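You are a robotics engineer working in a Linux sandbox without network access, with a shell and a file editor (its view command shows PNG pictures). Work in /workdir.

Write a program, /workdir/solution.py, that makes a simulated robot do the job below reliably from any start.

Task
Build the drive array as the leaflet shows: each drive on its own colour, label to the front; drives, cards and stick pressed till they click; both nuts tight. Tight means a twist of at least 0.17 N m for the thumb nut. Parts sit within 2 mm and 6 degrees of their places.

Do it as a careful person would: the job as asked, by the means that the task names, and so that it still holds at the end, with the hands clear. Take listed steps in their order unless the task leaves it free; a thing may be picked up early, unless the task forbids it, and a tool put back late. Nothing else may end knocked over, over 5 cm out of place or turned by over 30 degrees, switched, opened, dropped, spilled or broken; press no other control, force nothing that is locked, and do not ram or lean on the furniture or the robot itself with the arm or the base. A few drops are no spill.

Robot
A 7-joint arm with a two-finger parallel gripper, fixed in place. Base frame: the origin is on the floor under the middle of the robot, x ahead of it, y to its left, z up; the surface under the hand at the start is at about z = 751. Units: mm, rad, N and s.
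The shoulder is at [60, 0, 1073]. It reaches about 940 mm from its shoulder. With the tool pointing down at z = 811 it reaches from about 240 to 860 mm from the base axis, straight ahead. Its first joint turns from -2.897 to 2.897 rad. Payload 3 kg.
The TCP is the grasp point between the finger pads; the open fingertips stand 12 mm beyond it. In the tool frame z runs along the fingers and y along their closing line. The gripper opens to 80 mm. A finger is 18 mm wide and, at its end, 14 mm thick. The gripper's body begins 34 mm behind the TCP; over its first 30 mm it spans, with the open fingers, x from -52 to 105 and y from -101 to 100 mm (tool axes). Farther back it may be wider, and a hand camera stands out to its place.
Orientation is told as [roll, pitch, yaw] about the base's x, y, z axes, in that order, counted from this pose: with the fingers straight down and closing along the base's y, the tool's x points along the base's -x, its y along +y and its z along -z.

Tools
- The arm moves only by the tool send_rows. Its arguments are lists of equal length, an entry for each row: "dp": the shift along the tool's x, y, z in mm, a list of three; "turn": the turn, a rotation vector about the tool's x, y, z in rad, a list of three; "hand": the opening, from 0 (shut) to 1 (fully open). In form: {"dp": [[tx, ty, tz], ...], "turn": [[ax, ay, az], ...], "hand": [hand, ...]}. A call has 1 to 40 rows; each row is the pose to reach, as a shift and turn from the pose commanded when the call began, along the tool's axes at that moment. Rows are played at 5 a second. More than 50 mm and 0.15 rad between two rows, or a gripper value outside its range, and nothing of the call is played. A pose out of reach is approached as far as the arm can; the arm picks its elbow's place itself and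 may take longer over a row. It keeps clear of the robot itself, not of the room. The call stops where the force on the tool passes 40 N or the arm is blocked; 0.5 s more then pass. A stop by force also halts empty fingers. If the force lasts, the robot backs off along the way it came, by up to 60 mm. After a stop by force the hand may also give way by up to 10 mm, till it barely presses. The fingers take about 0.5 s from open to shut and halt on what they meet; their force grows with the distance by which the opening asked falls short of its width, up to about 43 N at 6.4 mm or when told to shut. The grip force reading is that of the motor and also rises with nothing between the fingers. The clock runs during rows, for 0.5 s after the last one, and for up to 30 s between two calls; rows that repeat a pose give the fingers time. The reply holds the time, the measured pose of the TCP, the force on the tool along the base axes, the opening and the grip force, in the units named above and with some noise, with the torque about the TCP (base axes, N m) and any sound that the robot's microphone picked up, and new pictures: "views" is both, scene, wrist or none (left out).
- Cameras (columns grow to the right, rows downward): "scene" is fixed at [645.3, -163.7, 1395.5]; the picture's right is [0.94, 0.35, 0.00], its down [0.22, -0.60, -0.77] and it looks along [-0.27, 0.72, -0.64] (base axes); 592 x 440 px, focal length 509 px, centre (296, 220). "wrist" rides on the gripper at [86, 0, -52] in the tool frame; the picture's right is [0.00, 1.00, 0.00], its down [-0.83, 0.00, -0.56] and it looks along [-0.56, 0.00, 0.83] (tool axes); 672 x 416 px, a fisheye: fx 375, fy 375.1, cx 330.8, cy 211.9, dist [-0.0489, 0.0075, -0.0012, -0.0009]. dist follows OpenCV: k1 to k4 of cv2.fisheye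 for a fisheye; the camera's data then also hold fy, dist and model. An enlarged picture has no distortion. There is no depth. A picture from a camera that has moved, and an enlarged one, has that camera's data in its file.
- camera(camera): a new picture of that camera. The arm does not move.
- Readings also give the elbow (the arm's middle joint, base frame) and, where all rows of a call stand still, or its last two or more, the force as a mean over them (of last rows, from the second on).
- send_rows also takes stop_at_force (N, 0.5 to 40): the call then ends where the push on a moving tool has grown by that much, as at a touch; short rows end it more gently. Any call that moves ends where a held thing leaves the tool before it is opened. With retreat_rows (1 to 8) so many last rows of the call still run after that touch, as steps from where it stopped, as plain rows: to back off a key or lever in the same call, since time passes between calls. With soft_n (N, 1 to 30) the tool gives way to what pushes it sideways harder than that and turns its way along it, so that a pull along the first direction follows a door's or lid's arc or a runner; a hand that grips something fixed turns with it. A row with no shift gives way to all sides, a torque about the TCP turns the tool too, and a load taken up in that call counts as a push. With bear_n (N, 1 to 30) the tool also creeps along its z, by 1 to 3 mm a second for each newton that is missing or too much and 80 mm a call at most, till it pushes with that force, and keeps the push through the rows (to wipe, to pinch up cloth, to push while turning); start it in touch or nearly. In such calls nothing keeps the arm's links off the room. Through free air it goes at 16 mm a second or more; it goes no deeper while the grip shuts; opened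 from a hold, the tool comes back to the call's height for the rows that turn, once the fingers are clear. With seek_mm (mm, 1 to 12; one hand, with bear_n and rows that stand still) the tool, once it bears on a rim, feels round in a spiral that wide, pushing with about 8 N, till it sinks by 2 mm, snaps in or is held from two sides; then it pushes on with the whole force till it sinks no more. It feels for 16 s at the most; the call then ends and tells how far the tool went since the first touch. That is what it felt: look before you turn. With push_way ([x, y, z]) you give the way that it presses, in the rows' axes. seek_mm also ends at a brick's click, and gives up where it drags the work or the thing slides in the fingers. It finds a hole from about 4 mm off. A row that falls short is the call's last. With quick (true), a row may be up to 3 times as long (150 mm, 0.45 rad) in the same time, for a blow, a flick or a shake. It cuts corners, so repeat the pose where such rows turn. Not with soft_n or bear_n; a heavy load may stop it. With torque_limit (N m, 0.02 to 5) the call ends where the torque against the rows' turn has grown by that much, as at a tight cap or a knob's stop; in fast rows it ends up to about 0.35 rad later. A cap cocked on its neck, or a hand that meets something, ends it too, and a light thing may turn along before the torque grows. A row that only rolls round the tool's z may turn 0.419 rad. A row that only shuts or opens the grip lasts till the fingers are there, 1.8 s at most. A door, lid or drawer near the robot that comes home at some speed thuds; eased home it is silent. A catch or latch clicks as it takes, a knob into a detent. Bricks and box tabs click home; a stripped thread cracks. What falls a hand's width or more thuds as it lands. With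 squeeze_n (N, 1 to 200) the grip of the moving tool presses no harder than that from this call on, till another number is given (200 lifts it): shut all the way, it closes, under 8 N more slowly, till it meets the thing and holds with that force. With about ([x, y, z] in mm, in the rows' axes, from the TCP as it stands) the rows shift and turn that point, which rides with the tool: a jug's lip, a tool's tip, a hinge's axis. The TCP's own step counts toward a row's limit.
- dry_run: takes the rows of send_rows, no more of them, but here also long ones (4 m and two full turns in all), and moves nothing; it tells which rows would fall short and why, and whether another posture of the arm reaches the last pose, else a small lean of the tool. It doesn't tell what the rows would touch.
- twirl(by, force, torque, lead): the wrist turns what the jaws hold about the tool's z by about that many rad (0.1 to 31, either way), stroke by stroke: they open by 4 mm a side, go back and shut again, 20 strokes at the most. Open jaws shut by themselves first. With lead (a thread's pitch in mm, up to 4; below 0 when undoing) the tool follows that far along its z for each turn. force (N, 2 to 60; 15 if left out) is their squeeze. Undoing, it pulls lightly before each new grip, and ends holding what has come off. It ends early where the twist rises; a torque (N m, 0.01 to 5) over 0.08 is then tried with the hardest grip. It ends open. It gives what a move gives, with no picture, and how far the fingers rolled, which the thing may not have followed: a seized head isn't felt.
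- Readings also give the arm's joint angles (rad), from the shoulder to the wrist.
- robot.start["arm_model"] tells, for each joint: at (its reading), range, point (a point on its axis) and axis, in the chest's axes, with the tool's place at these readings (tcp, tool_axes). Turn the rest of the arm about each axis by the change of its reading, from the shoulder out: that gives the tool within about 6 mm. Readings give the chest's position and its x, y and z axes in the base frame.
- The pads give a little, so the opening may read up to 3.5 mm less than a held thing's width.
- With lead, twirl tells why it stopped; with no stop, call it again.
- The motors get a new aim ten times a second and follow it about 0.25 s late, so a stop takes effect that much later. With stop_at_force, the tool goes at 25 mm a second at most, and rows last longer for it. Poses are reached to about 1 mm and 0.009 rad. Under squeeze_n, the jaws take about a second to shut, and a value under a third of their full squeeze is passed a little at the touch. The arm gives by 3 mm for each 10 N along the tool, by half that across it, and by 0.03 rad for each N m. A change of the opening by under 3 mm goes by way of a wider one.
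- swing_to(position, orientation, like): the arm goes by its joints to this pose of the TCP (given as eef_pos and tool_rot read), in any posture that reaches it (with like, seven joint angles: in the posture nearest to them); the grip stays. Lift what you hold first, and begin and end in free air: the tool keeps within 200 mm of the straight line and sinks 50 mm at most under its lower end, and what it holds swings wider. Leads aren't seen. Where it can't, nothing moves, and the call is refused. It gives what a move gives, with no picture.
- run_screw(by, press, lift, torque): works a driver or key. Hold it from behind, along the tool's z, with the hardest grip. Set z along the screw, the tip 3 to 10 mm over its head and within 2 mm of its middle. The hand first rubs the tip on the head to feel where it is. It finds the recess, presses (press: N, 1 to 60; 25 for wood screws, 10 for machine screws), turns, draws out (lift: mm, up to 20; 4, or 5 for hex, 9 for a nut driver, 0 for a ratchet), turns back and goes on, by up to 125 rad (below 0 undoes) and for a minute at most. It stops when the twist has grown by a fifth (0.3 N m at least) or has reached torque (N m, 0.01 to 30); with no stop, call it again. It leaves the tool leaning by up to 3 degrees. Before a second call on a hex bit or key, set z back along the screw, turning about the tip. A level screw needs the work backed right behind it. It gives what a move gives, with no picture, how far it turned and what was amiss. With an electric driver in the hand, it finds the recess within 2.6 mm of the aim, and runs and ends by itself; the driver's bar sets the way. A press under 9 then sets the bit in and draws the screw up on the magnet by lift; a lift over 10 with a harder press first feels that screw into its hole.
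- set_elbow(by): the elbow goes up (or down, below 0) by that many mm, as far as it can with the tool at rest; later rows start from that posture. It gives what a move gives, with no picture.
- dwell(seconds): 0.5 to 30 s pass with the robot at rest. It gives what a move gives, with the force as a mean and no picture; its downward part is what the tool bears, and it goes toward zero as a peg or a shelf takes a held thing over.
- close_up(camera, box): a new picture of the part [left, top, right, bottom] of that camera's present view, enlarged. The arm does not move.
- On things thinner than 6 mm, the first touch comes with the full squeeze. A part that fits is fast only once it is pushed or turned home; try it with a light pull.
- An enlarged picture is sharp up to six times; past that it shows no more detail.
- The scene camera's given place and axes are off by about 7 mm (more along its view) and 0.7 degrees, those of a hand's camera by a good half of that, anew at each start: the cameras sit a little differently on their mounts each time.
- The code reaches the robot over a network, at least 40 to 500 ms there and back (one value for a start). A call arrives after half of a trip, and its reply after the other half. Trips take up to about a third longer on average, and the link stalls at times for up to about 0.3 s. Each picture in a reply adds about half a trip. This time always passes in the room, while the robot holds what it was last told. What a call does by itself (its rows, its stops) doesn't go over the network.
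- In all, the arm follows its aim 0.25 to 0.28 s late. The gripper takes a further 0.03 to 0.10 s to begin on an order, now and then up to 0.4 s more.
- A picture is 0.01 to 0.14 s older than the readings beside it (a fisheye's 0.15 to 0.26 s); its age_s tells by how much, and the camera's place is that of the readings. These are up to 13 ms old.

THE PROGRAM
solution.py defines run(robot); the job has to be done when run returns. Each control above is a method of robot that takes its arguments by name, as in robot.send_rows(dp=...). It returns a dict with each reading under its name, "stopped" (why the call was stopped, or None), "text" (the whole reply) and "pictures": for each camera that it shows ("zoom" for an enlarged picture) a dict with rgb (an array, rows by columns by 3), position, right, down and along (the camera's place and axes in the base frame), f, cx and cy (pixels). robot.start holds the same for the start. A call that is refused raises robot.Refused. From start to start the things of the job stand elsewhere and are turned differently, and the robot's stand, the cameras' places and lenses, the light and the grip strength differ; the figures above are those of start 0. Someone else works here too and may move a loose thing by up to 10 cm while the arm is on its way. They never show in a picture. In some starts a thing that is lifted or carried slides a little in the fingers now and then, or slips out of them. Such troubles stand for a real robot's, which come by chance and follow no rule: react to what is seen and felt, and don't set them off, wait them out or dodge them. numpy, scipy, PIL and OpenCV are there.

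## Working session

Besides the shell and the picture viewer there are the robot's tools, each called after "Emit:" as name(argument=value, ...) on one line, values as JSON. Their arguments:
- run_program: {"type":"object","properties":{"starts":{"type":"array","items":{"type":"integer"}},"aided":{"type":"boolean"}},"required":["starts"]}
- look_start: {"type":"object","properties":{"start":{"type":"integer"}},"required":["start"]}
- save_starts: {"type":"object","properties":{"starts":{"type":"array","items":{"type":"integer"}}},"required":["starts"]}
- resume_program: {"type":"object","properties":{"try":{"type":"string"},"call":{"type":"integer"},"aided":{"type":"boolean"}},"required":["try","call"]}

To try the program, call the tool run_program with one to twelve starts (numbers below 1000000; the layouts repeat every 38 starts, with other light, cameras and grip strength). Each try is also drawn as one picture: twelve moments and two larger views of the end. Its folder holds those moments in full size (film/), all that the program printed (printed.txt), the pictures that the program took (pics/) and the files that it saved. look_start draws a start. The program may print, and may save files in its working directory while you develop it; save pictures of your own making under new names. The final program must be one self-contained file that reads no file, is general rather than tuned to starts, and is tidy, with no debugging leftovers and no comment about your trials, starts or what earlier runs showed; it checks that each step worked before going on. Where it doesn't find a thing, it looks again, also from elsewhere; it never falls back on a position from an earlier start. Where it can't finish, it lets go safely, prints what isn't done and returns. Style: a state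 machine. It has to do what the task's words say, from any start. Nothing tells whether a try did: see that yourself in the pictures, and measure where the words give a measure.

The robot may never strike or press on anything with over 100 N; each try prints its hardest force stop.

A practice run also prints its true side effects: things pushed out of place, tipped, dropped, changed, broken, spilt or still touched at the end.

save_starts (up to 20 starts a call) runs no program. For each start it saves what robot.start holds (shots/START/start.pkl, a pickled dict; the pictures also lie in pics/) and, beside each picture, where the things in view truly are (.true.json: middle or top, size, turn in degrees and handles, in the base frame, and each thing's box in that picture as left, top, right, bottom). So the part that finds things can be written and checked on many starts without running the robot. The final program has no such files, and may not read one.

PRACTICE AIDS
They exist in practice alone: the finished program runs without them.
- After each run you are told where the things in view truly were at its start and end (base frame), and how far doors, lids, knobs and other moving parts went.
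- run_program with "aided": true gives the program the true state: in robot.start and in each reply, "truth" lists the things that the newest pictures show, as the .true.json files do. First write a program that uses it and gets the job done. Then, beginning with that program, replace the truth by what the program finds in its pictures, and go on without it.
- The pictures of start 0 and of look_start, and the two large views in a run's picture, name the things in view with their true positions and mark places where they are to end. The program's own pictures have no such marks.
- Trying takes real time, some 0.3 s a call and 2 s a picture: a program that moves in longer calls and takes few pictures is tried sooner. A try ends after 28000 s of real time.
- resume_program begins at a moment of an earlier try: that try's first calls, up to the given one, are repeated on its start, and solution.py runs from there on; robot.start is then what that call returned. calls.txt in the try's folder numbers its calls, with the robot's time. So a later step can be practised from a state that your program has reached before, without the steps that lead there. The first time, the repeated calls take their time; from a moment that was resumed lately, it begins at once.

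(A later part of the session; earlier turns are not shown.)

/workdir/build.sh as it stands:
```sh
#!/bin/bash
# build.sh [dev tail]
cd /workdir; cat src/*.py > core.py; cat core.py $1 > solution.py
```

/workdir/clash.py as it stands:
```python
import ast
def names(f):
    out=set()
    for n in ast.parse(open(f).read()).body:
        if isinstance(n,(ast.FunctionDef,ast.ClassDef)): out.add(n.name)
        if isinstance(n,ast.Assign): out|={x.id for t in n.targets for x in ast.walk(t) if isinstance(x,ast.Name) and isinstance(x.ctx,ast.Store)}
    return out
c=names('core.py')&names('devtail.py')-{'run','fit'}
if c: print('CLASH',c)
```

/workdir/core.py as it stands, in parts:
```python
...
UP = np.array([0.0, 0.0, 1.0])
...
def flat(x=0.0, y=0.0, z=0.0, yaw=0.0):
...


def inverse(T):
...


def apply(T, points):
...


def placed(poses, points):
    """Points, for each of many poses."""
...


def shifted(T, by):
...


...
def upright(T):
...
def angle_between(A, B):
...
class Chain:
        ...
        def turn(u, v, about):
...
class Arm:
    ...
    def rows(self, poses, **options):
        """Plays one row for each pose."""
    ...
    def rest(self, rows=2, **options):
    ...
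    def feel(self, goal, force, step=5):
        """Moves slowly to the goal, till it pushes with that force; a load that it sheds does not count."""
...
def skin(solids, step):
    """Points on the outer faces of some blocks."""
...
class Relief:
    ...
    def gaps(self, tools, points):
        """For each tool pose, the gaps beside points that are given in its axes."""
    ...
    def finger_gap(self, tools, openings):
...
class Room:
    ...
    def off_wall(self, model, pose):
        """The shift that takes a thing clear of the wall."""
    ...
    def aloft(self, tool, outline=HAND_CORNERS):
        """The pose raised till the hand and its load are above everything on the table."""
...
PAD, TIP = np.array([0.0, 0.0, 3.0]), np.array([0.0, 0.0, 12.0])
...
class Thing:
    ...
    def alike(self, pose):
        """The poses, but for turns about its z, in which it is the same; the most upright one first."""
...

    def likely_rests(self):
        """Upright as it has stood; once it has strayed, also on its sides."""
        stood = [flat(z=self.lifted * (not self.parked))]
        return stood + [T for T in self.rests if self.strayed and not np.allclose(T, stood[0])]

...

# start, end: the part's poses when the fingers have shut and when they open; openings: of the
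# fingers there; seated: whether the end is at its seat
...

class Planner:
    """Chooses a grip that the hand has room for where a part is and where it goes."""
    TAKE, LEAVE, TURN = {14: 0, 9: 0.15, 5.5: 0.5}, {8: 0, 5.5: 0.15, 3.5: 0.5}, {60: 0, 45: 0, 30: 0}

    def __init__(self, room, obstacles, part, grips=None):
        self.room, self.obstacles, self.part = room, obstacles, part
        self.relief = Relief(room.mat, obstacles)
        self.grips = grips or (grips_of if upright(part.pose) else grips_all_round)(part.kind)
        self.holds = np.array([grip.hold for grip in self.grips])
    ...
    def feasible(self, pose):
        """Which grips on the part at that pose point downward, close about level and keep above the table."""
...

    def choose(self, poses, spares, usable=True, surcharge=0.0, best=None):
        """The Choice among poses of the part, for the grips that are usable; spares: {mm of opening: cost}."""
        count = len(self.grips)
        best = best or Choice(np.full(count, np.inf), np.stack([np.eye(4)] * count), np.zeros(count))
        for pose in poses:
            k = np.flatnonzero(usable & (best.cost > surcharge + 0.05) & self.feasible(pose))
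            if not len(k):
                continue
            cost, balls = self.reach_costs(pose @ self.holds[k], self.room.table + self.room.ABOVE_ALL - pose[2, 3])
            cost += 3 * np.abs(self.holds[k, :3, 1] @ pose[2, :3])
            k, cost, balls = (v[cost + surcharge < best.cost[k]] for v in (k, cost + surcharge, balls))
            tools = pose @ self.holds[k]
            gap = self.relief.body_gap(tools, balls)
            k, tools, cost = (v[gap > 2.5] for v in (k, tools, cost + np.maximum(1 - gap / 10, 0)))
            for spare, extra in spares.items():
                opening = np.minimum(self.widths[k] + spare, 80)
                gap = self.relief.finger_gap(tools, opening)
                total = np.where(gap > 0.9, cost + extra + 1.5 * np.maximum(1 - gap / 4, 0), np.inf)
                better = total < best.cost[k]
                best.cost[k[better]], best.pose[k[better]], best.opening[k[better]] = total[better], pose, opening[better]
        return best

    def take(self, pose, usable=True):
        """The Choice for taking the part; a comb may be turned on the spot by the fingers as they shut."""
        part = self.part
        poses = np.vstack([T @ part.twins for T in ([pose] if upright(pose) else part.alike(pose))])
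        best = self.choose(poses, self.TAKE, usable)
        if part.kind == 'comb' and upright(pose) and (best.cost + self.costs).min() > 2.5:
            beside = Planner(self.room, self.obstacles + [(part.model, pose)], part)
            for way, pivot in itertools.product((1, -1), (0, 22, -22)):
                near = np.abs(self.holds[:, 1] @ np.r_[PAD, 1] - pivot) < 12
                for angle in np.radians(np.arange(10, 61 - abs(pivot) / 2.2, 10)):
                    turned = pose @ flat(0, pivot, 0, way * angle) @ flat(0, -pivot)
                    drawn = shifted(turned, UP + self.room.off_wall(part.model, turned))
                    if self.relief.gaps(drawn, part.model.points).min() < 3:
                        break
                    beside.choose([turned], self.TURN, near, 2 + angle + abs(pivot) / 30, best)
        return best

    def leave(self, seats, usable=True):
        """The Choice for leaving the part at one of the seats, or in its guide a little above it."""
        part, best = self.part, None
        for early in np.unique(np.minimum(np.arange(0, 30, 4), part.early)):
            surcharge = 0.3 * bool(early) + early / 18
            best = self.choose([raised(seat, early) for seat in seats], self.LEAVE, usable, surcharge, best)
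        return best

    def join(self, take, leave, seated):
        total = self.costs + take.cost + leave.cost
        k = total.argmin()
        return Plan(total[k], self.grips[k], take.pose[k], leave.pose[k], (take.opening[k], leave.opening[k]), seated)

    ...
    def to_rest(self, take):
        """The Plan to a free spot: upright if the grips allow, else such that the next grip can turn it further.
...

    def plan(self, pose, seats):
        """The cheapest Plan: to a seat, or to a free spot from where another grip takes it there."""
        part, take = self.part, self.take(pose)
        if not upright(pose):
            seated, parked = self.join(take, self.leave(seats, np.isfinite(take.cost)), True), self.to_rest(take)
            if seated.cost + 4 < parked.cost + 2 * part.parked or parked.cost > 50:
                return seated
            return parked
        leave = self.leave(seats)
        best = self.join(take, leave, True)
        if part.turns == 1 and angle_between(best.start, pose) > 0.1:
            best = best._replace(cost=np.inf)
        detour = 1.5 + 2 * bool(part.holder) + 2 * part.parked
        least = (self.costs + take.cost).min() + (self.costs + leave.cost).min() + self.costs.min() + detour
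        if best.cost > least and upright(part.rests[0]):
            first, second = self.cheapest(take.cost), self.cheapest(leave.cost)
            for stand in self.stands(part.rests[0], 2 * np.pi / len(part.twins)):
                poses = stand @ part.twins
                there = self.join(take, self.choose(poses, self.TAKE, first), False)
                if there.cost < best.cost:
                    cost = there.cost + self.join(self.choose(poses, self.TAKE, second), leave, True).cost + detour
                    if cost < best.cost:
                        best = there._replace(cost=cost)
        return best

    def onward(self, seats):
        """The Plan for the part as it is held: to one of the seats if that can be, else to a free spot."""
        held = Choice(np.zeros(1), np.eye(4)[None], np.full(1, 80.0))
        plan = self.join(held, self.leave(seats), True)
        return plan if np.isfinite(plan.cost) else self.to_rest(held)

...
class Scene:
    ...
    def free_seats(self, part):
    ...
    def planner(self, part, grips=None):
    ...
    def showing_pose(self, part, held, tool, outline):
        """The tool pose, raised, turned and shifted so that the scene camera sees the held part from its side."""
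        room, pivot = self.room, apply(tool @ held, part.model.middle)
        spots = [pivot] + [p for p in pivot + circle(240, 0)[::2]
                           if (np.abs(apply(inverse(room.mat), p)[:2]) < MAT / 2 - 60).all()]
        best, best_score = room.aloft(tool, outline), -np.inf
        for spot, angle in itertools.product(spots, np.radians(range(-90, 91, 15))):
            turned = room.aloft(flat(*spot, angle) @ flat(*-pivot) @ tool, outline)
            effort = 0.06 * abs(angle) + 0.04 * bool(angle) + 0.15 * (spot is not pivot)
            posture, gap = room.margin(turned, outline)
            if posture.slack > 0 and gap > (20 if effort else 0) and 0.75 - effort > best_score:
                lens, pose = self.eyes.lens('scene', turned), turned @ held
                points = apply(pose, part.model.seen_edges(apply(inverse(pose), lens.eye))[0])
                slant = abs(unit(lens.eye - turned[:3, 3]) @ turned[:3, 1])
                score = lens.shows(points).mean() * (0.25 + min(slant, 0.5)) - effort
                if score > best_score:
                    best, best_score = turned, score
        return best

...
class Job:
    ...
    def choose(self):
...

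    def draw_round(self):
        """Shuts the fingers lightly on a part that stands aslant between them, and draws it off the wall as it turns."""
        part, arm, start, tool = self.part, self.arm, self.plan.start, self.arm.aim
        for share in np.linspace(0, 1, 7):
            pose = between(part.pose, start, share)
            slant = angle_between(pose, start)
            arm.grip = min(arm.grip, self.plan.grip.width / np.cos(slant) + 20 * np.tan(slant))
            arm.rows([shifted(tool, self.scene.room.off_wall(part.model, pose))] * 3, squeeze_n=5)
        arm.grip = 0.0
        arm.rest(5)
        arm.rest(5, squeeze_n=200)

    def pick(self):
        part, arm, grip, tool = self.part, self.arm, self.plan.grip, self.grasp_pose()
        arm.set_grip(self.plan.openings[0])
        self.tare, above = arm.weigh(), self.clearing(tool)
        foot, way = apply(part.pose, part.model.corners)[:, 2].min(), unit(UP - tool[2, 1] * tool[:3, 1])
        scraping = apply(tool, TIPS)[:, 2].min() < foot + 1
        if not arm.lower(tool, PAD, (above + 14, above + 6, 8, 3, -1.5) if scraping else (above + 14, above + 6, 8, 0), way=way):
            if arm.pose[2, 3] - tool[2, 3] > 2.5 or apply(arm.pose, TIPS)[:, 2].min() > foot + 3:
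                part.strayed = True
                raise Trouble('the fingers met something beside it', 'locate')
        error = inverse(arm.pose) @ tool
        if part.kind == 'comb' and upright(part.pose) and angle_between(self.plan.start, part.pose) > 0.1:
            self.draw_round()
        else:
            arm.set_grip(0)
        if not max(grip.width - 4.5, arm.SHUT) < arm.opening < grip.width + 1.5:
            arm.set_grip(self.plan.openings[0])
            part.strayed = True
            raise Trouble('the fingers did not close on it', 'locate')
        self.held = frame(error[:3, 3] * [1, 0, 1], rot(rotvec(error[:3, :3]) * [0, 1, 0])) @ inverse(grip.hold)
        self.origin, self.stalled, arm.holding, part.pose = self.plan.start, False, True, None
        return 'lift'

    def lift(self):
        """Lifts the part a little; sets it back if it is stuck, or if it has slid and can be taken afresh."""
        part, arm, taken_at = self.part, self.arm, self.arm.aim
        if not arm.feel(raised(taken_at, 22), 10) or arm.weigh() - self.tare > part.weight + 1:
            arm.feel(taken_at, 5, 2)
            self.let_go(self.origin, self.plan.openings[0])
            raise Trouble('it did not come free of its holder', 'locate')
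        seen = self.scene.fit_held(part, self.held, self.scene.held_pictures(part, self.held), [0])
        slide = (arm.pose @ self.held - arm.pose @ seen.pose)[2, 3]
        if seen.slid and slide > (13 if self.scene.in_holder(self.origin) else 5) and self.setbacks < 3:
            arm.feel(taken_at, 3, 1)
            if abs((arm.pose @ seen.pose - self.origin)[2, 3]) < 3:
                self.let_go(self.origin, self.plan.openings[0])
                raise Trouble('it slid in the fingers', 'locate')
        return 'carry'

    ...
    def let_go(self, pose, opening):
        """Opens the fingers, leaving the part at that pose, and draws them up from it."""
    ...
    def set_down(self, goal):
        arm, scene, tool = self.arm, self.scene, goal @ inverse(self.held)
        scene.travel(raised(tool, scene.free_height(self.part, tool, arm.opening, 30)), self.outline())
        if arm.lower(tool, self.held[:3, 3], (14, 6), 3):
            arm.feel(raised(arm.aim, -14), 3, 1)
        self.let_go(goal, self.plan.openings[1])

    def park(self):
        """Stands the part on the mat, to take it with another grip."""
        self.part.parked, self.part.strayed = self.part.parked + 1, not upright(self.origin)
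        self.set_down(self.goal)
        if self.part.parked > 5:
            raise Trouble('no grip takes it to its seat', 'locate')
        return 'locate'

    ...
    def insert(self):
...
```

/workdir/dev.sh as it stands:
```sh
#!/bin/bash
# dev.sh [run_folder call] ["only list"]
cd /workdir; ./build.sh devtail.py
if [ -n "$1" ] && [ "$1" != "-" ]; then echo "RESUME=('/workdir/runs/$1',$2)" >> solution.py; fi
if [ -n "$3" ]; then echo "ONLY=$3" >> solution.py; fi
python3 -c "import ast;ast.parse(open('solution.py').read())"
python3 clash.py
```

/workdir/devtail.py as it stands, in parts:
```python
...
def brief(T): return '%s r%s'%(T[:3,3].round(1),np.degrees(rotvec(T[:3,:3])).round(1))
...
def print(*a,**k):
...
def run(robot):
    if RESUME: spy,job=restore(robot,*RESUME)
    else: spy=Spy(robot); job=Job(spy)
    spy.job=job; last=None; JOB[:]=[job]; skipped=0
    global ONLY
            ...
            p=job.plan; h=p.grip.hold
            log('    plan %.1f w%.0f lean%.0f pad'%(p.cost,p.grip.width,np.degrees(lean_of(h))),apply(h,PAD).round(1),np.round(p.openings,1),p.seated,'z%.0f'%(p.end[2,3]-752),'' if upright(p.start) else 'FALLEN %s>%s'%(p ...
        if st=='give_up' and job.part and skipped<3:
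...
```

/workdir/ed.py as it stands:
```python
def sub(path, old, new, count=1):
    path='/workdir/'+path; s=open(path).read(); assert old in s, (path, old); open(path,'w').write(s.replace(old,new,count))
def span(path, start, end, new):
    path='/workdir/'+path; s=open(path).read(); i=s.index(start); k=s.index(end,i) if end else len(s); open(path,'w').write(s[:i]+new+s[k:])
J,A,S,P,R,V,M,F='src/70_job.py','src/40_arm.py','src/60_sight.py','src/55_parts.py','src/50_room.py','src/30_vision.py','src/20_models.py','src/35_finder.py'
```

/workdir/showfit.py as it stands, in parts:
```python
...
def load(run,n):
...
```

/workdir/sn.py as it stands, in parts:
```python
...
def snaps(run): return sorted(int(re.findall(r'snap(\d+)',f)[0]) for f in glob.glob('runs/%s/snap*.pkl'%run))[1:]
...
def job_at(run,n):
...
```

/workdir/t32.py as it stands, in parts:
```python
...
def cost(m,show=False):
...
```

View /workdir/tmp/v.png

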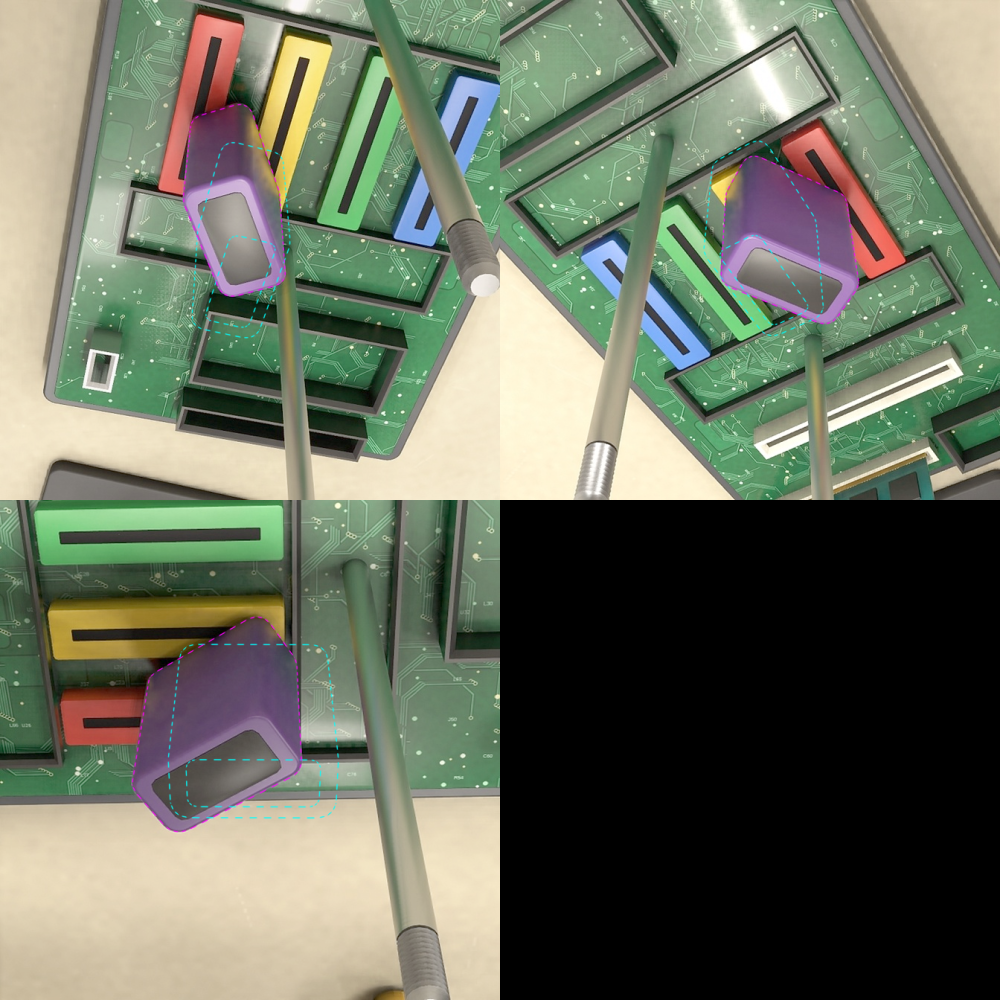

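```bash
cd /workdir && cat > tmp/e.py <<'E'
from ed import *
span(P,"# start, end: the part's poses","class Planner:",'''# start, end: the part's poses when the fingers have shut and when they open; openings: of the fingers
# there; turn: by which they turn it on the spot as they shut; seated: whether the end is at its seat
Plan = namedtuple('Plan', 'cost grip start end openings turn seated')

# For each grip: the least cost of taking or leaving the part, and the pose, the opening and the turn for it.
Choice = namedtuple('Choice', 'cost pose opening turn')


def spun(pose, point, angle):
    """The pose turned about the plumb line through the point."""
    return flat(*point, angle) @ flat(*-point) @ pose


''')
sub(P,"def choose(self, poses, spares, usable=True, surcharge=0.0, best=None):","def choose(self, poses, spares, usable=True, surcharge=0.0, best=None, turn=0.0):")
sub(P,"np.stack([np.eye(4)] * count), np.zeros(count))","np.stack([np.eye(4)] * count), np.zeros(count), np.zeros(count))")
sub(P,"""                best.cost[k[better]], best.pose[k[better]], best.opening[k[better]] = total[better], pose, opening[better]
""","""                for field, value in zip(best, (total[better], pose, opening[better], turn)):
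                    field[k[better]] = value
""")
span(P,"    def take(self, pose, usable=True):","    def leave(self, seats",'''    def take(self, pose, usable=True):
        return self.choose(self.part.same_as(pose), self.TAKE, usable)

    def take_aslant(self, pose, take):
        """Betters the Choice by grips that turn the part on the spot as the fingers shut."""
        part, model = self.part, self.part.model
        beside, surface = Planner(self.room, self.obstacles + [(model, pose)], part), skin(model.solids, 6)
        length = pose[:3, (np.ptp(model.corners, axis=0) * np.hypot(*pose[:2, :3])).argmax()]
        for way, offset in itertools.product((1, -1), (0, 22, -22) if model.radius > 40 else (0,)):
            pivot = apply(pose, model.middle) + offset * length
            for angle in np.radians(np.arange(10, 61 - abs(offset) / 2.2, 10)):
                turned = spun(pose, pivot, way * angle)
                if self.relief.gaps(shifted(turned, 3 * UP + self.room.off_wall(model, turned)), surface).min() < 1.5:
                    break
                for T in part.same_as(turned):
                    near = np.linalg.norm((placed(T @ self.holds, PAD[None])[:, 0] - pivot)[:, :2], axis=1) < 12.5
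                    beside.choose([T], self.TURN, near, 2 + angle + abs(offset) / 30, take, way * angle)

''')
sub(P,"return Plan(total[k], self.grips[k], take.pose[k], leave.pose[k], (take.opening[k], leave.opening[k]), seated)",
"""return Plan(total[k], self.grips[k], take.pose[k].copy(), leave.pose[k], (take.opening[k], leave.opening[k]),
                    take.turn[k], seated)""")
span(P,"    def plan(self, pose, seats):","        detour = 1.5",'''    def plan(self, pose, seats):
        """The cheapest Plan: to a seat, or to a free spot from where another grip takes it there."""
        part, take = self.part, self.take(pose)
        leave = self.leave(seats, upright(pose) | np.isfinite(take.cost))
        best = self.join(take, leave, True)
        if (self.costs + take.cost).min() > (2.5 if part.kind == 'comb' else 5) and not (part.holder and not part.parked):
            self.take_aslant(pose, take)
        if not upright(pose):
            parked = self.to_rest(take)
            return best if best.cost + 4 < parked.cost + 2 * part.parked or parked.cost > 50 else parked
''')
sub(P,"held = Choice(np.zeros(1), np.eye(4)[None], np.full(1, 80.0))","held = Choice(np.zeros(1), np.eye(4)[None], np.full(1, 80.0), np.zeros(1))")
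sub(P,'''    def likely_rests(self):''','''    def same_as(self, pose):
        """All poses in which it is the same; if it stands, only the upright ones."""
        return np.vstack([T @ self.twins for T in ([pose] if upright(pose) else self.alike(pose))])

    def likely_rests(self):''')
span(J,"    def draw_round(self):","        arm.grip = 0.0",'''    def draw_round(self):
        """Shuts the fingers lightly on a part that lies aslant between them, and draws it off the wall as it turns."""
        arm, plan, tool = self.arm, self.plan, self.arm.aim
        for slant in np.linspace(plan.turn, 0, 7):
            pose = spun(plan.start, apply(tool, PAD), -slant)
            arm.grip = min(arm.grip, plan.grip.width / np.cos(slant) + 20 * abs(np.tan(slant)))
            arm.rows([shifted(tool, self.scene.room.off_wall(self.part.model, pose))] * 3, squeeze_n=5)
''')
sub(J,"""        if part.kind == 'comb' and upright(part.pose) and angle_between(self.plan.start, part.pose) > 0.1:
            self.draw_round()""","""        if self.plan.turn:
            self.draw_round()""")
sub(J,"""        if not max(grip.width - 4.5, arm.SHUT) < arm.opening < grip.width + 1.5:""",
"""        if not max(grip.width - 4.5, arm.SHUT) < arm.opening < grip.width + 1.5 + 25 * abs(self.plan.turn):""")
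sub(J,"""        self.let_go(goal, self.plan.openings[1])

    def park""","""        self.let_go(goal, max(self.plan.openings[1], arm.opening + 6))

    def park""")
sub(J,"self.part.parked + 1, not upright(self.origin)","self.part.parked + 1, not upright(self.origin) or bool(self.plan.turn)")
sub(S,"turned = room.aloft(flat(*spot, angle) @ flat(*-pivot) @ tool, outline)","turned = room.aloft(shifted(spun(tool, pivot, angle), spot - pivot), outline)")
sub('devtail.py',"'turn%.0f'%np.degrees(angle_between(p.start,job.part.pose)) if job.part.turns==1 else ''","'turn%.0f'%np.degrees(p.turn) if p.turn else ''")
E
python3 tmp/e.py && ./build.sh && grep -n "^def skin" core.py; grep -n "^def shifted" -A3 core.py; cat > t48.py <<'E'
from sn import *
import sys,time
run=sys.argv[1]; job=job_at(run,int(sys.argv[2])); sc=job.scene; part=job.part
if len(sys.argv)>3: name,pics,p0,p1=load(run,int(sys.argv[3])); part.pose=part.alike(p1)[0]
t0=time.time(); r=sc.planner(part).plan(part.pose,sc.free_seats(part))
print(part.name,brief(inverse(sc.chassis)@part.pose),'cost',r.cost,'turn',np.degrees(r.turn),r.openings,r.seated,r.grip.width,brief(r.start@r.grip.hold),'%.0fs'%(time.time()-t0))
E
python3 - <<'E'
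import pickle,core,sys
from sn import *
# old snapshots hold plans with six fields
E
python3 t48.py 036_start70 157 2>&1 | tail -3
```

```text
1033:def skin(solids, step):
57:def shifted(T, by):
58-    return frame(T[:3, 3] + by, T[:3, :3])
59-
60-
    z=pickle.load(open('runs/%s/snap0.pkl'%run,'rb')); d=pickle.load(open('runs/%s/snap%d.pkl'%(run,n or snaps(run)[0]),'rb'))
                                                         ~~~~~~~~~~~^^^^^^^^^^^^^^^^^^^^^^^^^^^^^^^^^^^^^^^^^^^^^^^^^^^^^^^^^^
TypeError: Plan.__new__() missing 1 required positional argument: 'seated'
```

```bash
cd /workdir && cat > tmp/e.py <<'E'
from ed import *
sub(P,"""# there; turn: by which they turn it on the spot as they shut; seated: whether the end is at its seat
Plan = namedtuple('Plan', 'cost grip start end openings turn seated')""","""# there; seated: whether the end is at its seat; turn: by which they turn it on the spot as they shut
Plan = namedtuple('Plan', 'cost grip start end openings seated turn', defaults=(0.0,))""")
sub(P,"take.turn[k], seated)","seated, take.turn[k])")
sub(P,"not (part.holder and not part.parked):","not (part.lifted and upright(pose)):")
E
python3 tmp/e.py && ./build.sh && python3 t48.py 038_start70 157 0 2>&1 | tail -3; ls runs/038_start70/snap*; python3 t48.py 035_start61 134 | tail -3
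```

```text
purple battery [ 11.8 -22.4  62. ] r[ 88.  156.8   0.8] cost 10.0520638605039 turn 50.0 (np.float64(62.8), np.float64(31.8)) False 17.8 [460.3  -7.9 809.2] r[  -6.9 -112.8   -4.7] 13s
runs/038_start70/snap0.pkl
runs/038_start70/snap157.pkl
runs/038_start70/snap169.pkl
runs/038_start70/snap191.pkl
runs/038_start70/snap203.pkl
runs/038_start70/snap224.pkl
runs/038_start70/snap236.pkl
runs/038_start70/snap258.pkl
runs/038_start70/snap270.pkl
runs/038_start70/snap292.pkl
runs/038_start70/snap304.pkl
runs/038_start70/snap326.pkl
runs/038_start70/snap338.pkl
runs/038_start70/snap359.pkl
runs/038_start70/snap371.pkl
purple battery [-15.6 118.7  -0. ] r[ 0.2 -0.1 76.2] cost 0.6013704702095414 turn 0.0 (np.float64(31.8), np.float64(25.8)) True 17.8 [ 292.1 -437.1  780.1] r[ -82.8 -152.7   -4.8] 1s
```

```bash
cd /workdir && sed -i 's/^if len(sys.argv)>3: .*/if part.pose is None: part.pose=part.last/' t48.py && python3 t48.py 038_start70 169; grep -n "no room" -B6 runs/035_start61/log.txt | cut -c1-170| head -24; python3 -c "
from sn import *
print(snaps('035_start61')[:20])"
```

```text
purple battery [ 11.9 -22.2  20. ] r[ -0.6  -0.1 121.5] cost 7.75749759059434 turn 59.99999999999999 (np.float64(77.8), np.float64(31.8)) False 17.8 [439.4  -6.9 792.4] r[179.3   4.9  11.3] 3s
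89-    fit 15 loose battery q0.54 [83, 85, 83] d [-0.  -0.6  0.3] r[ 0.3  0.  -0.2]  s0.08
90-    fit 16 loose battery q0.57 [83, 85, 83] d [-0.  0.  0.] r[0.  0.1 0. ]  s0.08
91-    fit 17 loose battery q0.95 [70, 71, 70] d [-0.  0. -0.] r[-0.1  0.3 -0.2]  s0.06
92-    fit 18 loose battery q0.95 [70, 71, 70] d [ 0. -0. -0.] r[ 0.1 -0.3 -0.2]  s0.06
93-    fit 19 loose battery q0.57 [83, 85, 83] d [ 0. -0.  0.] r[-0.  -0.1  0. ]  s0.08
94-    fit 20 loose battery q1.00 [68] d [ 0.1  0.3 -0. ] r[-0.   0.2 -0.3]  s0.11
95:TROUBLE purple battery: the hand has no room for it
--
119-    fit 25 loose battery q0.56 [84, 84, 84] d [ 0.1 -0.1  0.4] r[ 0.5 -0.1  1.6]  s0.08
120-    fit 26 loose battery q0.57 [84, 84, 84] d [-0.   0.   0.1] r[0.1 0.  0.1]  s0.07
121-    fit 27 loose battery q0.95 [70, 68, 70] d [-0. -0. -0.] r[0.  0.4 0.2]  s0.06
122-    fit 28 loose battery q0.95 [70, 68, 70] d [ 0.  0. -0.] r[-0.  -0.4  0.2]  s0.06
123-    fit 29 loose battery q0.57 [84, 84, 84] d [ 0.  -0.   0.1] r[-0.1 -0.   0.1]  s0.07
124-    fit 30 loose battery q0.99 [68] d [ 0.1  0.  -0.1] r[-0.1  0.2 -0.1]  s0.11
125:TROUBLE purple battery: the hand has no room for it
--
149-    fit 35 loose battery q0.58 [85, 83, 83] d [ 0.2 -0.7  0.4] r[ 0.1 -0.5  0.6]  s0.08
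150-    fit 36 loose battery q0.58 [85, 83, 83] d [0.  0.  0.1] r[ 0.1 -0.  -0. ]  s0.07
151-    fit 37 loose battery q0.98 [71, 70, 70] d [ 0.   0.  -0.1] r[-0.1  0.  -0.1]  s0.06
152-    fit 38 loose battery q0.98 [71, 70, 70] d [-0.  -0.  -0.1] r[ 0.1 -0.  -0.1]  s0.06
153-    fit 39 loose battery q0.58 [85, 83, 83] d [-0.  -0.   0.1] r[-0.1  0.  -0. ]  s0.07
154-    fit 40 loose battery q0.98 [68] d [-0.3  0.3 -0.1] r[-0.1 -0.2  0.1]  s0.12
155:TROUBLE purple battery: the hand has no room for it
--
[54, 61, 74, 81, 88, 92, 99, 112, 113, 134, 146, 167, 179, 200, 212, 234, 246, 253, 266, 273]
```

```bash
cd /workdir && python3 t48.py 035_start61 146; ./dev.sh 036_start70 157 "['battery']"
```

```text
Traceback (most recent call last):
  File "/workdir/t48.py", line 5, in <module>
    t0=time.time(); r=sc.planner(part).plan(part.pose,sc.free_seats(part))
                      ~~~~~~~~~~^^^^^^
  File "/workdir/core.py", line 1627, in planner
    return Planner(self.room, self.obstacles(part), part, grips)
  File "/workdir/core.py", line 1415, in __init__
    self.grips = grips or (grips_of if upright(part.pose) else grips_all_round)(part.kind)
                                       ~~~~~~~^^^^^^^^^^^
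  File "/workdir/core.py", line 74, in upright
    return T[2, 2] > 0.85
           ~^^^^^^
TypeError: 'NoneType' object is not subscriptable
```

Emit:
resume_program(try="036_start70", call=157, aided=true)

```text
start 70: the program ran to its end; ended at 703 s after 189 calls; force stops 0; side effects: none; picture: runs/039_start70/film.png
truly, at the start (base frame, mm): array chassis middle [473.0, 6.0, 826.0], turned -89.0 degrees; guide comb middle [360.0, 413.0, 782.0], turned -51.0 degrees; long sleeve middle [347.0, 172.0, 780.0], turned -79.0 degrees; guide comb middle [566.0, 404.0, 782.0], turned -103.0 degrees; long sleeve middle [581.0, 302.0, 780.0], turned 88.0 degrees; top plate middle [335.0, 276.0, 762.0], turned 96.0 degrees; black fan middle [644.0, -126.0, 782.0], turned -11.0 degrees; white dust filter middle [508.0, -279.0, 788.0], turned -93.0 degrees; purple cache battery middle [378.0, -225.0, 773.0], turned -80.0 degrees; red array drive middle [524.0, 201.0, 813.0], turned -90.0 degrees; yellow array drive middle [464.0, 201.0, 813.0], turned -90.0 degrees; green array drive middle [554.0, 201.0, 813.0], turned -90.0 degrees; blue array drive middle [494.0, 201.0, 813.0], turned -90.0 degrees; thumb nut middle [317.0, -58.0, 762.0], turned -178.0 degrees; thumb nut middle [314.0, -120.0, 762.0], turned 164.0 degrees; red controller card middle [488.0, -187.0, 790.0], turned -93.0 degrees
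truly, at the end (base frame, mm): array chassis middle [478.0, 23.0, 826.0], turned -86.0 degrees; guide comb middle [360.0, 413.0, 782.0], turned -51.0 degrees; long sleeve middle [347.0, 172.0, 780.0], turned -79.0 degrees; guide comb middle [566.0, 404.0, 782.0], turned -103.0 degrees; long sleeve middle [581.0, 302.0, 780.0], turned 88.0 degrees; top plate middle [335.0, 276.0, 762.0], turned 96.0 degrees; black fan middle [644.0, -126.0, 782.0], turned -11.0 degrees; white dust filter middle [506.0, -279.0, 788.0], turned -93.0 degrees; purple cache battery middle [432.0, 128.0, 787.0], turned -86.0 degrees; red array drive middle [524.0, 201.0, 813.0], turned -90.0 degrees; yellow array drive middle [464.0, 201.0, 813.0], turned -90.0 degrees; green array drive middle [554.0, 201.0, 813.0], turned -90.0 degrees; blue array drive middle [494.0, 201.0, 813.0], turned -90.0 degrees; thumb nut middle [317.0, -58.0, 762.0], turned -178.0 degrees; thumb nut middle [314.0, -120.0, 762.0], turned 164.0 degrees; red controller card middle [486.0, -187.0, 790.0], turned -93.0 degrees
purple battery: the fingers did not close on it
purple battery: it did not come free of its holder
purple battery: it is not where it was
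done 2 real 400s
```

```bash
cd /workdir && cut -c1-220 runs/039_start70/log.txt | grep -v "^   at" | head -70
```

```text
#157 pic0 locate purple battery (1s)
    TRUTH #158 locate guide comb [566. 404. 782.] -103.0 0
    TRUTH #158 locate long sleeve [581. 302. 780.] 88.0 0
    TRUTH #158 locate thumb nut [ 314. -120.  762.] 164.0 0
    fit 0 study battery q0.95 [64, 63, 56] d [-2.9  7.7 34.8] r[  50.9 -172.6    0.9] -> mid [449.7  -6.6 793. ] z[-0.   -0.01  1.  ] s0.07
    fit 1 loose battery q0.99 [80] d [0.1 0.3 0. ] r[-0.   0.   0.7]  s0.41
    fit 2 loose battery q0.87 [80, 76] d [0.4 0.2 0.1] r[ 0.5 -0.4 -0.1]  s0.26
    fit 3 loose battery q0.81 [75] d [ 0.2 -0.1  0. ] r[-0.2 -0.1  0.3]  s0.41
    plan 7.7 w18 lean7 pad [  0.  -10.   17.5] [77.8 31.8] False z-0  turn60 
#173 pic5 pick  (38s)
    #174 send_ 3  t310 F [0.3, -0.06, 0.19] Q [0.02, -0.01, 0.0] o 79.9  
    #175 send_ 8  t312 F [0.05, -0.07, -0.03] Q [0.0, 0.0, 0.03] o 79.9  
    #180 send_ 3 {'squeeze_n': 5} t320 F [0.15, 0.06, -0.13] Q [0.01, 0.0, -0.01] o 70.9  
    #181 send_ 3 {'squeeze_n': 5} t322 F [0.01, -0.03, -0.07] Q [0.01, 0.01, 0.0] o 51.9  
    #182 send_ 3 {'squeeze_n': 5} t324 F [0.07, 0.08, 0.03] Q [0.0, 0.01, -0.02] o 41.5  
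    #183 send_ 3 {'squeeze_n': 5} t326 F [0.08, -0.01, -0.08] Q [0.0, 0.0, 0.03] o 32.7  
    TRUTH #184 pick purple cache battery [455.  -9. 793.] 47.0 0
    #184 send_ 3 {'squeeze_n': 5} t328 F [-0.02, 0.06, -0.02] Q [-0.01, 0.04, 0.03] o 25.2  
    TRUTH #185 pick purple cache battery [458. -10. 793.] 55.0 0
    #185 send_ 3 {'squeeze_n': 5} t330 F [0.07, -0.08, 0.23] Q [-0.02, 0.0, 0.01] o 22.2  
    TRUTH #186 pick purple cache battery [461. -10. 793.] 58.0 0
    #186 send_ 3 {'squeeze_n': 5} t331 F [-0.07, 0.29, 0.25] Q [0.01, 0.01, 0.01] o 17.3  
    TRUTH #187 pick purple cache battery [467.  -9. 793.] 51.0 0
    #187 send_ 5  t334 F [0.19, -0.14, -0.14] Q [-0.02, 0.0, -0.01] o 0.1  
    #188 send_ 5 {'squeeze_n': 200} t335 F [-0.22, -0.04, -0.1] Q [0.01, -0.01, 0.01] o 0.1  
    #189 send_ 3  t337 F [0.02, 0.03, -0.23] Q [-0.01, -0.01, -0.01] o 77.7  
TROUBLE purple battery: the fingers did not close on it
#189 pic5 locate purple battery (56s)
    fit 4 study battery q0.84 [98, 98, 102] d [ 13.1 -11.   -0.1] r[   0.6    0.7 -160.3] -> mid [466.8  -8.5 793. ] z[-0.01 -0.    1.  ] s0.09
    fit 5 loose battery q0.98 [80] d [0.7 0.1 0. ] r[ 0.1 -0.7 -1. ]  s0.45
    fit 6 loose battery q0.89 [80, 72] d [-0.1  0.2  0. ] r[ 0.2  0.2 -0.1]  s0.43
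    fit 7 loose battery q0.88 [72] d [-0.2  0.1  0.1] r[0.1 0.2 0.2]  s0.83
    plan 7.7 w18 lean45 pad [  0.  -10.   25.5] [77.8 31.8] False z-0  turn20 
#206 pic10 pick  (100s)
    #207 send_ 3  t382 F [-0.17, -0.14, 0.05] Q [0.0, 0.0, 0.0] o 77.7  
    #208 send_ 8  t385 F [-0.12, -0.04, 0.02] Q [0.0, -0.01, -0.02] o 77.7  
    #213 send_ 3 {'squeeze_n': 5} t396 F [-2.14, -5.2, 0.39] Q [0.05, 0.0, -0.04] o 48.9  
    #214 send_ 3 {'squeeze_n': 5} t402 F [-3.09, -7.42, 0.61] Q [0.02, 0.0, -0.03] o 48.9  
    #215 send_ 3 {'squeeze_n': 5} t408 F [-3.08, -7.32, 0.56] Q [0.05, 0.02, -0.04] o 48.9  
    #216 send_ 3 {'squeeze_n': 5} t414 F [-2.91, -7.29, 0.65] Q [0.04, -0.02, -0.05] o 48.9  
    #217 send_ 3 {'squeeze_n': 5} t420 F [-2.89, -7.16, 0.61] Q [0.02, -0.03, -0.03] o 48.9  
    #218 send_ 3 {'squeeze_n': 5} t426 F [-2.92, -7.19, 0.6] Q [0.03, -0.02, -0.04] o 48.9  
    #219 send_ 3 {'squeeze_n': 5} t432 F [-2.96, -7.18, 0.59] Q [0.03, 0.01, -0.02] o 48.9  
    #220 send_ 5  t439 F [-2.8, -6.99, 0.56] Q [0.02, 0.0, -0.01] o 48.5  
    TRUTH #221 pick array chassis [478.  18. 826.] -87.0 0
    TRUTH #221 pick purple cache battery [465. -11. 794.] 64.0 8
    #221 send_ 5 {'squeeze_n': 200} t441 F [-1.13, -13.36, 0.37] Q [0.2, -0.05, -0.18] o 19.1  
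#221 pic10 lift  (146s)
    TRUTH #222 lift array chassis [478.  23. 826.] -86.0 0
    HELD #222 lift purple cache battery [-0.5  3.4  1.1  1.   2.5]
    #222 send_ 5 {'stop_at_force': 10} t442 F [-1.5, -0.3, 0.4] Q [-0.21, -0.05, -0.02] o 17.4  STOP
    #223 send_ 1 {'stop_at_force': 5} t443 F [-2.5, -2.7, 1.2] Q [-0.14, 0.02, -0.03] o 17.4  STOP
    HELD #224 lift purple cache battery [-20.    5.4  -5.9  36.   16.5]
    TRUTH #225 lift purple cache battery [454. -30. 781.] 97.0 71
TROUBLE purple battery: it did not come free of its holder
#225 pic10 locate purple battery (154s)
    fit 8 loose battery q0.49 [67] d [-1.2 -2.7  0. ] r[ 0.1 -0.2 -0.7]  s0.70
    fit 9 loose battery q0.53 [79] d [2.3 2.3 0. ] r[ 0.2 -0.6 -0.3]  s0.51
    fit 10 loose battery q0.42 [80, 72] d [-0.7  0.3 -0. ] r[0.4 0.9 1.4]  s0.48
    fit 11 loose battery q0.33 [72] d [0.7 1.  0. ] r[-0.1  0.1 -0.6]  s0.91
TROUBLE purple battery: it is not where it was
#235 pic12 search  (176s)
    fit 12  chassis q0.88 [199, 248, 164, 262, 126, 174] d [-17.    6.2   0. ] r[ 0.  -0.   3.3] 45 47 84 88 s0.04
#258 pic19 choose  (216s)
#258 pic19 locate purple battery (216s)
    fit 13 study battery q0.92 [75, 66, 57] d [  3.6 -17.9  20.5] r[-77.3 -85.7 -54.3] -> mid [453.7 -30.3 780.9] z[0.95 0.02 0.31] s0.22
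    fit 14 loose battery q0.72 [106] d [-0.   0.3 -0.1] r[0.5 0.3 0.4]  s0.17
    fit 15 loose battery q0.71 [106] d [-0.   0.3 -0.1] r[0.5 0.3 0.4]  s0.17
    fit 16 loose battery q0.81 [106, 102] d [ 0.3 -0.4  0.2] r[-0.7 -0.   0.5]  s0.11
    fit 17 loose battery q0.94 [102] d [ 0.2 -0.2  0.3] r[-0.1 -0.1  0.2]  s0.31
```

```bash
cd /workdir && cut -c1-220 runs/039_start70/log.txt | grep -v "^   at" | sed -n 71,125p
```

```text
    plan 1.2 w34 lean52 pad [ 4.4  0.  36. ] [47.5 47.5] False z-0 FALLEN [0.9 0.  0.3]>[0. 0. 1.]  
#274 pic24 pick  (264s)
    #275 send_ 3  t557 F [0.06, -0.04, -0.12] Q [-0.03, -0.02, 0.01] o 47.6  
    #276 send_ 8  t559 F [0.04, 0.09, -0.02] Q [0.01, 0.0, 0.01] o 47.6  
    #281 send_ 3  t565 F [-0.22, 0.24, 0.09] Q [0.01, -0.01, 0.01] o 33.6  
#281 pic24 lift  (270s)
    HELD #282 lift purple cache battery [ 0.   0.1  0.2 71.   1.4]
    fit 18 held battery q0.96 [62] d [-0.1 -0.1  0.3] r[-0.  0.  0.] nom q0.96 [-0.1 -0.1  0.3] s0.35
#285 pic26 carry  (277s)
    HELD #287 carry purple cache battery [ 0.4 -0.6 -0.  42.   0.6]
    HELD #288 carry purple cache battery [ 0.7 -0.4  0.   1.   0.1]
#288 pic26 examine  (285s)
    fit 19 held battery q0.79 [63, 79] d [ 0.8 -0.4  0.9] r[-0.1 -1.5  0.2] nom q0.71 [ 0.8 -0.2  0.2] SURE s0.30
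#291 pic28 park  (289s)
    #292 swing 0  t586 F [0.8, -0.9, -1.0] Q [-0.01, -0.02, -0.02] o 33.6 rel [ -0.9   0.4 184.8] r[ 0.2 -0.1  0.1] 
    #293 send_ 11 {'stop_at_force': 5} t593 F [0.8, 1.2, 0.0] Q [0.0, -0.01, 0.0] o 33.6 rel [ 0.1 -1.1 30.7] r[ 0.2 -0.1  0.1] 
    #294 send_ 4 {'stop_at_force': 3} t594 F [-0.3, 0.7, -0.8] Q [-0.01, 0.0, -0.02] o 33.6 rel [ 0.1  1.  13.2] r[ 0.2 -0.1 -0. ] 
    #295 send_ 2 {'stop_at_force': 3} t596 F [0.2, 0.3, -0.5] Q [-0.02, -0.01, 0.0] o 33.6 rel [-0.5 -0.1  4.9] r[ 0.2 -0.1  0.1] 
    #296 send_ 14 {'stop_at_force': 3} t598 F [-0.2, -0.2, 0.3] Q [0.01, 0.01, 0.0] o 33.6 rel [-0.6  0.6 -0.2] r[ 0.2 -0.1 -0. ] STOP
    #297 send_ 3  t600 F [0.04, 0.06, 0.12] Q [0.01, -0.03, -0.02] o 47.1 rel [-0.1  0.2 -0.1] r[ 0.2 -0.1 -0. ] 
#298 pic28 locate purple battery (306s)
    fit 20 study battery q1.00 [70, 70, 69] d [-0.9  0.  42. ] r[179.9   0.8  -0.1] -> mid [ 310.2 -257.5  773. ] z[-0. -0.  1.] s0.12
    fit 21 loose battery q0.80 [87] d [-0.1  0.3  0. ] r[-0.2 -0.2 -0.2]  s0.26
    fit 22 loose battery q0.90 [87, 92] d [-0.1  0.4 -0. ] r[0.5 0.2 0.1]  s0.11
    fit 23 loose battery q1.00 [92] d [-0.1  0.2  0. ] r[ 0.3  0.1 -0. ]  s0.27
    plan 1.8 w18 lean7 pad [  0.  -10.   25.5] [31.8 25.8] True z14   
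#315 pic33 pick  (342s)
    #316 send_ 3  t644 F [0.21, -0.07, 0.01] Q [0.01, 0.0, 0.02] o 31.9  
    #317 send_ 8  t647 F [-0.11, 0.0, -0.11] Q [-0.04, 0.02, 0.0] o 31.9  
    #322 send_ 3  t653 F [-0.52, -0.03, 1.14] Q [0.01, -0.01, -0.02] o 17.3  
#322 pic33 lift  (349s)
    HELD #323 lift purple cache battery [ 0.1 -0.5  0.3  0.  -0.3]
    fit 24 held battery q1.00 [106] d [-0.3  0.2  0.7] r[1.  0.1 0.2] nom q1.00 [-0.4  0.1  0.6] s0.21
#326 pic35 carry  (356s)
#328 pic35 examine  (364s)
    fit 25 held battery q0.94 [106, 80] d [-0.3  0.1  0.6] r[0.9 0.  0.3] nom q0.91 [-0.4 -0.2  0.6] SURE s0.12
#331 pic37 align  (369s)
    fit 26  chassis q0.99 [241] d [-0.2  0.8  0. ] r[ 0.   0.  -0.3] 99 99 99 99 s0.05
#335 pic38 insert  (383s)
    #336 send_ 3 {'stop_at_force': 5} t686 F [0.8, -0.4, -0.3] Q [-0.01, 0.03, 0.05] o 17.3 rel [ 2.1 -0.3 20.4] r[ 0.1 -0.  -0.1] 
    #337 send_ 1 {'stop_at_force': 5} t686 F [0.5, 0.9, -0.7] Q [-0.02, 0.03, 0.01] o 17.3 rel [ 0.8 -0.2 16.6] r[-0.  -0.  -0.2] 
    #338 send_ 2 {'stop_at_force': 5} t687 F [-0.3, -0.6, -0.2] Q [0.03, 0.0, 0.03] o 17.3 rel [-1.1  1.1  9.2] r[-0.  -0.  -0.2] 
    #339 send_ 10 {'stop_at_force': 13.33} t690 F [1.3, -2.6, -0.1] Q [-0.08, -0.01, -0.04] o 17.3 rel [-0.7  0.2  0.4] r[-0.  -0.2 -0.2] 
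    #340 send_ 8 {'stop_at_force': 13.33} t692 F [-0.8, -0.7, 1.5] Q [-0.03, -0.01, 0.03] o 17.3 rel [-0.7  0.3 -0.9] r[ 0.1 -0.  -0.2] STOP
#340 pic38 release  (392s)
#342 pic38 check  (395s)
    fit 27 seated battery q0.67 [88, 79] d [-0.6 -0.6  0.8] r[-0.1  0.3 -0.1] 66 67 47 38 s0.16
```

```bash
cd /workdir && grep -h -B1 "'squeeze_n': 200" runs/03[0-5]_*/log.txt | cut -c1-120 | head -12; cat > tmp/e.py <<'E'
from ed import *
sub(P,"""                for T in part.same_as(turned):
                    near = np.linalg.norm((placed(T @ self.holds, PAD[None])[:, 0] - pivot)[:, :2], axis=1) < 12.5
                    beside.choose([T], self.TURN, near, 2 + angle + abs(offset) / 30, take, way * angle)
""","""                for T in part.same_as(turned):
                    off = np.linalg.norm((apply(T, self.holds[:, :3] @ np.r_[PAD, 1]) - pivot)[:, :2], axis=1)
                    near = (off < 12.5) & self.feasible(T)
                    for spare in (1, 25, 45):
                        near[near] = self.relief.finger_gap(T @ self.holds[near], np.minimum(self.widths[near] + spare, 80)) > 0.9
                    for usable, extra in ((near & (off < 7), 0), (near, 3)):
                        beside.choose([T], self.TURN, usable, 2 + angle + abs(offset) / 30 + extra, take, way * angle)
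""")
sub(J,"""        arm.rest(5)
        arm.rest(5, squeeze_n=200)
""","""        arm.rest(5)
        if np.linalg.norm(arm.force) > 6:
            arm.grip = 80.0
        arm.rest(5, squeeze_n=200)
""")
sub(J,"""            arm.feel(taken_at, 5, 2)
            self.let_go(self.origin, self.plan.openings[0])
""","""            arm.feel(taken_at, 5, 2)
            part.strayed = part.last is not None
            self.let_go(self.origin, self.plan.openings[0])
""")
sub(J,"""        if np.linalg.norm(arm.force) > 6:
            arm.grip = 80.0
""","""        if np.linalg.norm(arm.force) > 6:
            arm.grip = plan.openings[0]
""")
E
python3 tmp/e.py && ./build.sh && python3 t48.py 038_start70 169; python3 t12.py 0 3 7 12 17 22 31 33 2>&1 | cut -c1-420
```

```text
    #128 send_ 5  t278 F [-0.02, -0.13, -0.02] Q [0.04, -0.02, 0.01] o 20.0  
    #129 send_ 5 {'squeeze_n': 200} t280 F [0.12, 0.11, 0.17] Q [0.0, -0.02, 0.0] o 19.4  
--
    TRUTH #453 pick guide comb [413. 684. 782.] 4.0 0
    #453 send_ 5 {'squeeze_n': 200} t973 F [0.22, 0.1, -0.26] Q [0.0, 0.01, -0.02] o 20.1  
--
    #727 send_ 5  t1599 F [0.02, -0.12, 0.1] Q [-0.04, -0.03, -0.01] o 20.0  
    #728 send_ 5 {'squeeze_n': 200} t1601 F [-0.05, 0.02, 0.38] Q [0.02, 0.01, -0.04] o 19.5  
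--
    #954 send_ 10  t2103 F [-0.3, -0.1, 0.5] Q [-0.01, -0.02, -0.01] o 34.3 tcp [-0.6  0.7 19.6] 
    #955 send_ 8 {'squeeze_n': 200} t2105 F [0.32, 0.9, 0.49] Q [0.1, -0.04, 0.0] o 23.5 tcp [-0.5  0.5 19.7] 
--
purple battery [ 11.9 -22.2  20. ] r[ -0.6  -0.1 121.5] cost 7.862351347809474 turn -29.999999999999996 (np.float64(77.8), np.float64(31.8)) False 17.8 [449.8  -6.  808.5] r[ 126.7 -120.     7.6] 4s
0 38s VIA comb 7.7 w20 l0 o2 z24 T50 > comb 2.7 w20 l14 o22 z16 E16
3 32s comb 3.6 w20 l21 o22 z8 E28 | VIA driv 4.2 w69 l21 o0 z24 > driv 0.3 w9 l0 o0 z24
7 30s comb 3.8 w20 l7 o33 z8 E20
12 22s 
17 34s VIA comb 7.2 w20 l7 o2 z24 T50 > comb 2.7 w20 l14 o22 z16 E16
22 28s 
31 25s VIA comb 8.1 w20 l28 o2 z16 T50 > comb 1.6 w20 l21 o44 z24
33 53s VIA comb 10.9 w20 l36 o22 z8 T30 > comb 2.1 w20 l21 o33 z8 | VIA driv 4.1 w69 l21 o0 z24 > driv 0.2 w9 l0 o0 z24
```

```bash
cd /workdir && mkdir -p tmp/old && cat tmp/src_ctx10/*.py > tmp/old/core.py && cp t10.py t12.py tmp/old/ && (cd /workdir && python3 - <<'E'
import sys,runpy
sys.path.insert(0,'tmp/old'); sys.argv=['t12','0','33']
import core; print(core.__file__)
runpy.run_path('tmp/old/t12.py',run_name='__main__')
E
) 2>&1 | cut -c1-300; ./dev.sh && echo "DROPS=dict(battery=1,filter=.7,fan=.6,comb=.4,sleeve=.35,plate=.7,nut=.6)" >> solution.py
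```

```text
/workdir/tmp/old/core.py
0 34s memo 1.3 w68 l7 o0 z8 | batt 0.8 w17 l0 o10 z16 | card 1.0 w1 l14 o31 z24 | filt 0.1 w59 l0 o0 z24 | stic 0.2 w8 l0 o2 z17 | fan 0.9 w59 l14 o0 z24 | VIA comb 3.2 w20 l0 o2 z24 > comb 1.6 w20 l21 o44 z24 | VIA comb 7.8 w20 l0 o11 z24 T30 > comb 2.7 w20 l14 o22 z16 E16 | slee 0.4 w15 l14 o0 z16
33 52s memo 1.6 w68 l7 o0 z8 | batt 0.6 w17 l14 o0 z16 | card 1.2 w1 l7 o31 z24 | filt 0.1 w59 l0 o0 z24 | stic 0.2 w8 l0 o2 z17 | VIA fan 2.9 w24 l0 o0 z24 > fan 1.1 w59 l0 o8 z24 | VIA comb 9.3 w20 l28 o11 z16 T40 > comb 1.7 w20 l21 o44 z24 | comb 3.4 w20 l7 o44 z16 E16 | slee 0.1 w15 l0 o0 z16 | 
```

```bash
cd /workdir && cat > tmp/e.py <<'E'
from ed import *
sub(P,"((near & (off < 7), 0), (near, 3)):","((near & (off < 7), 0), (near, 3 * (model.radius < 40))):")
E
python3 tmp/e.py && ./dev.sh && echo "DROPS=dict(battery=1,filter=.7,fan=.6,comb=.4,sleeve=.35,plate=.7,nut=.6)" >> solution.py && cp -r src tmp/src_ctx11a
```

```text
(no output)
```

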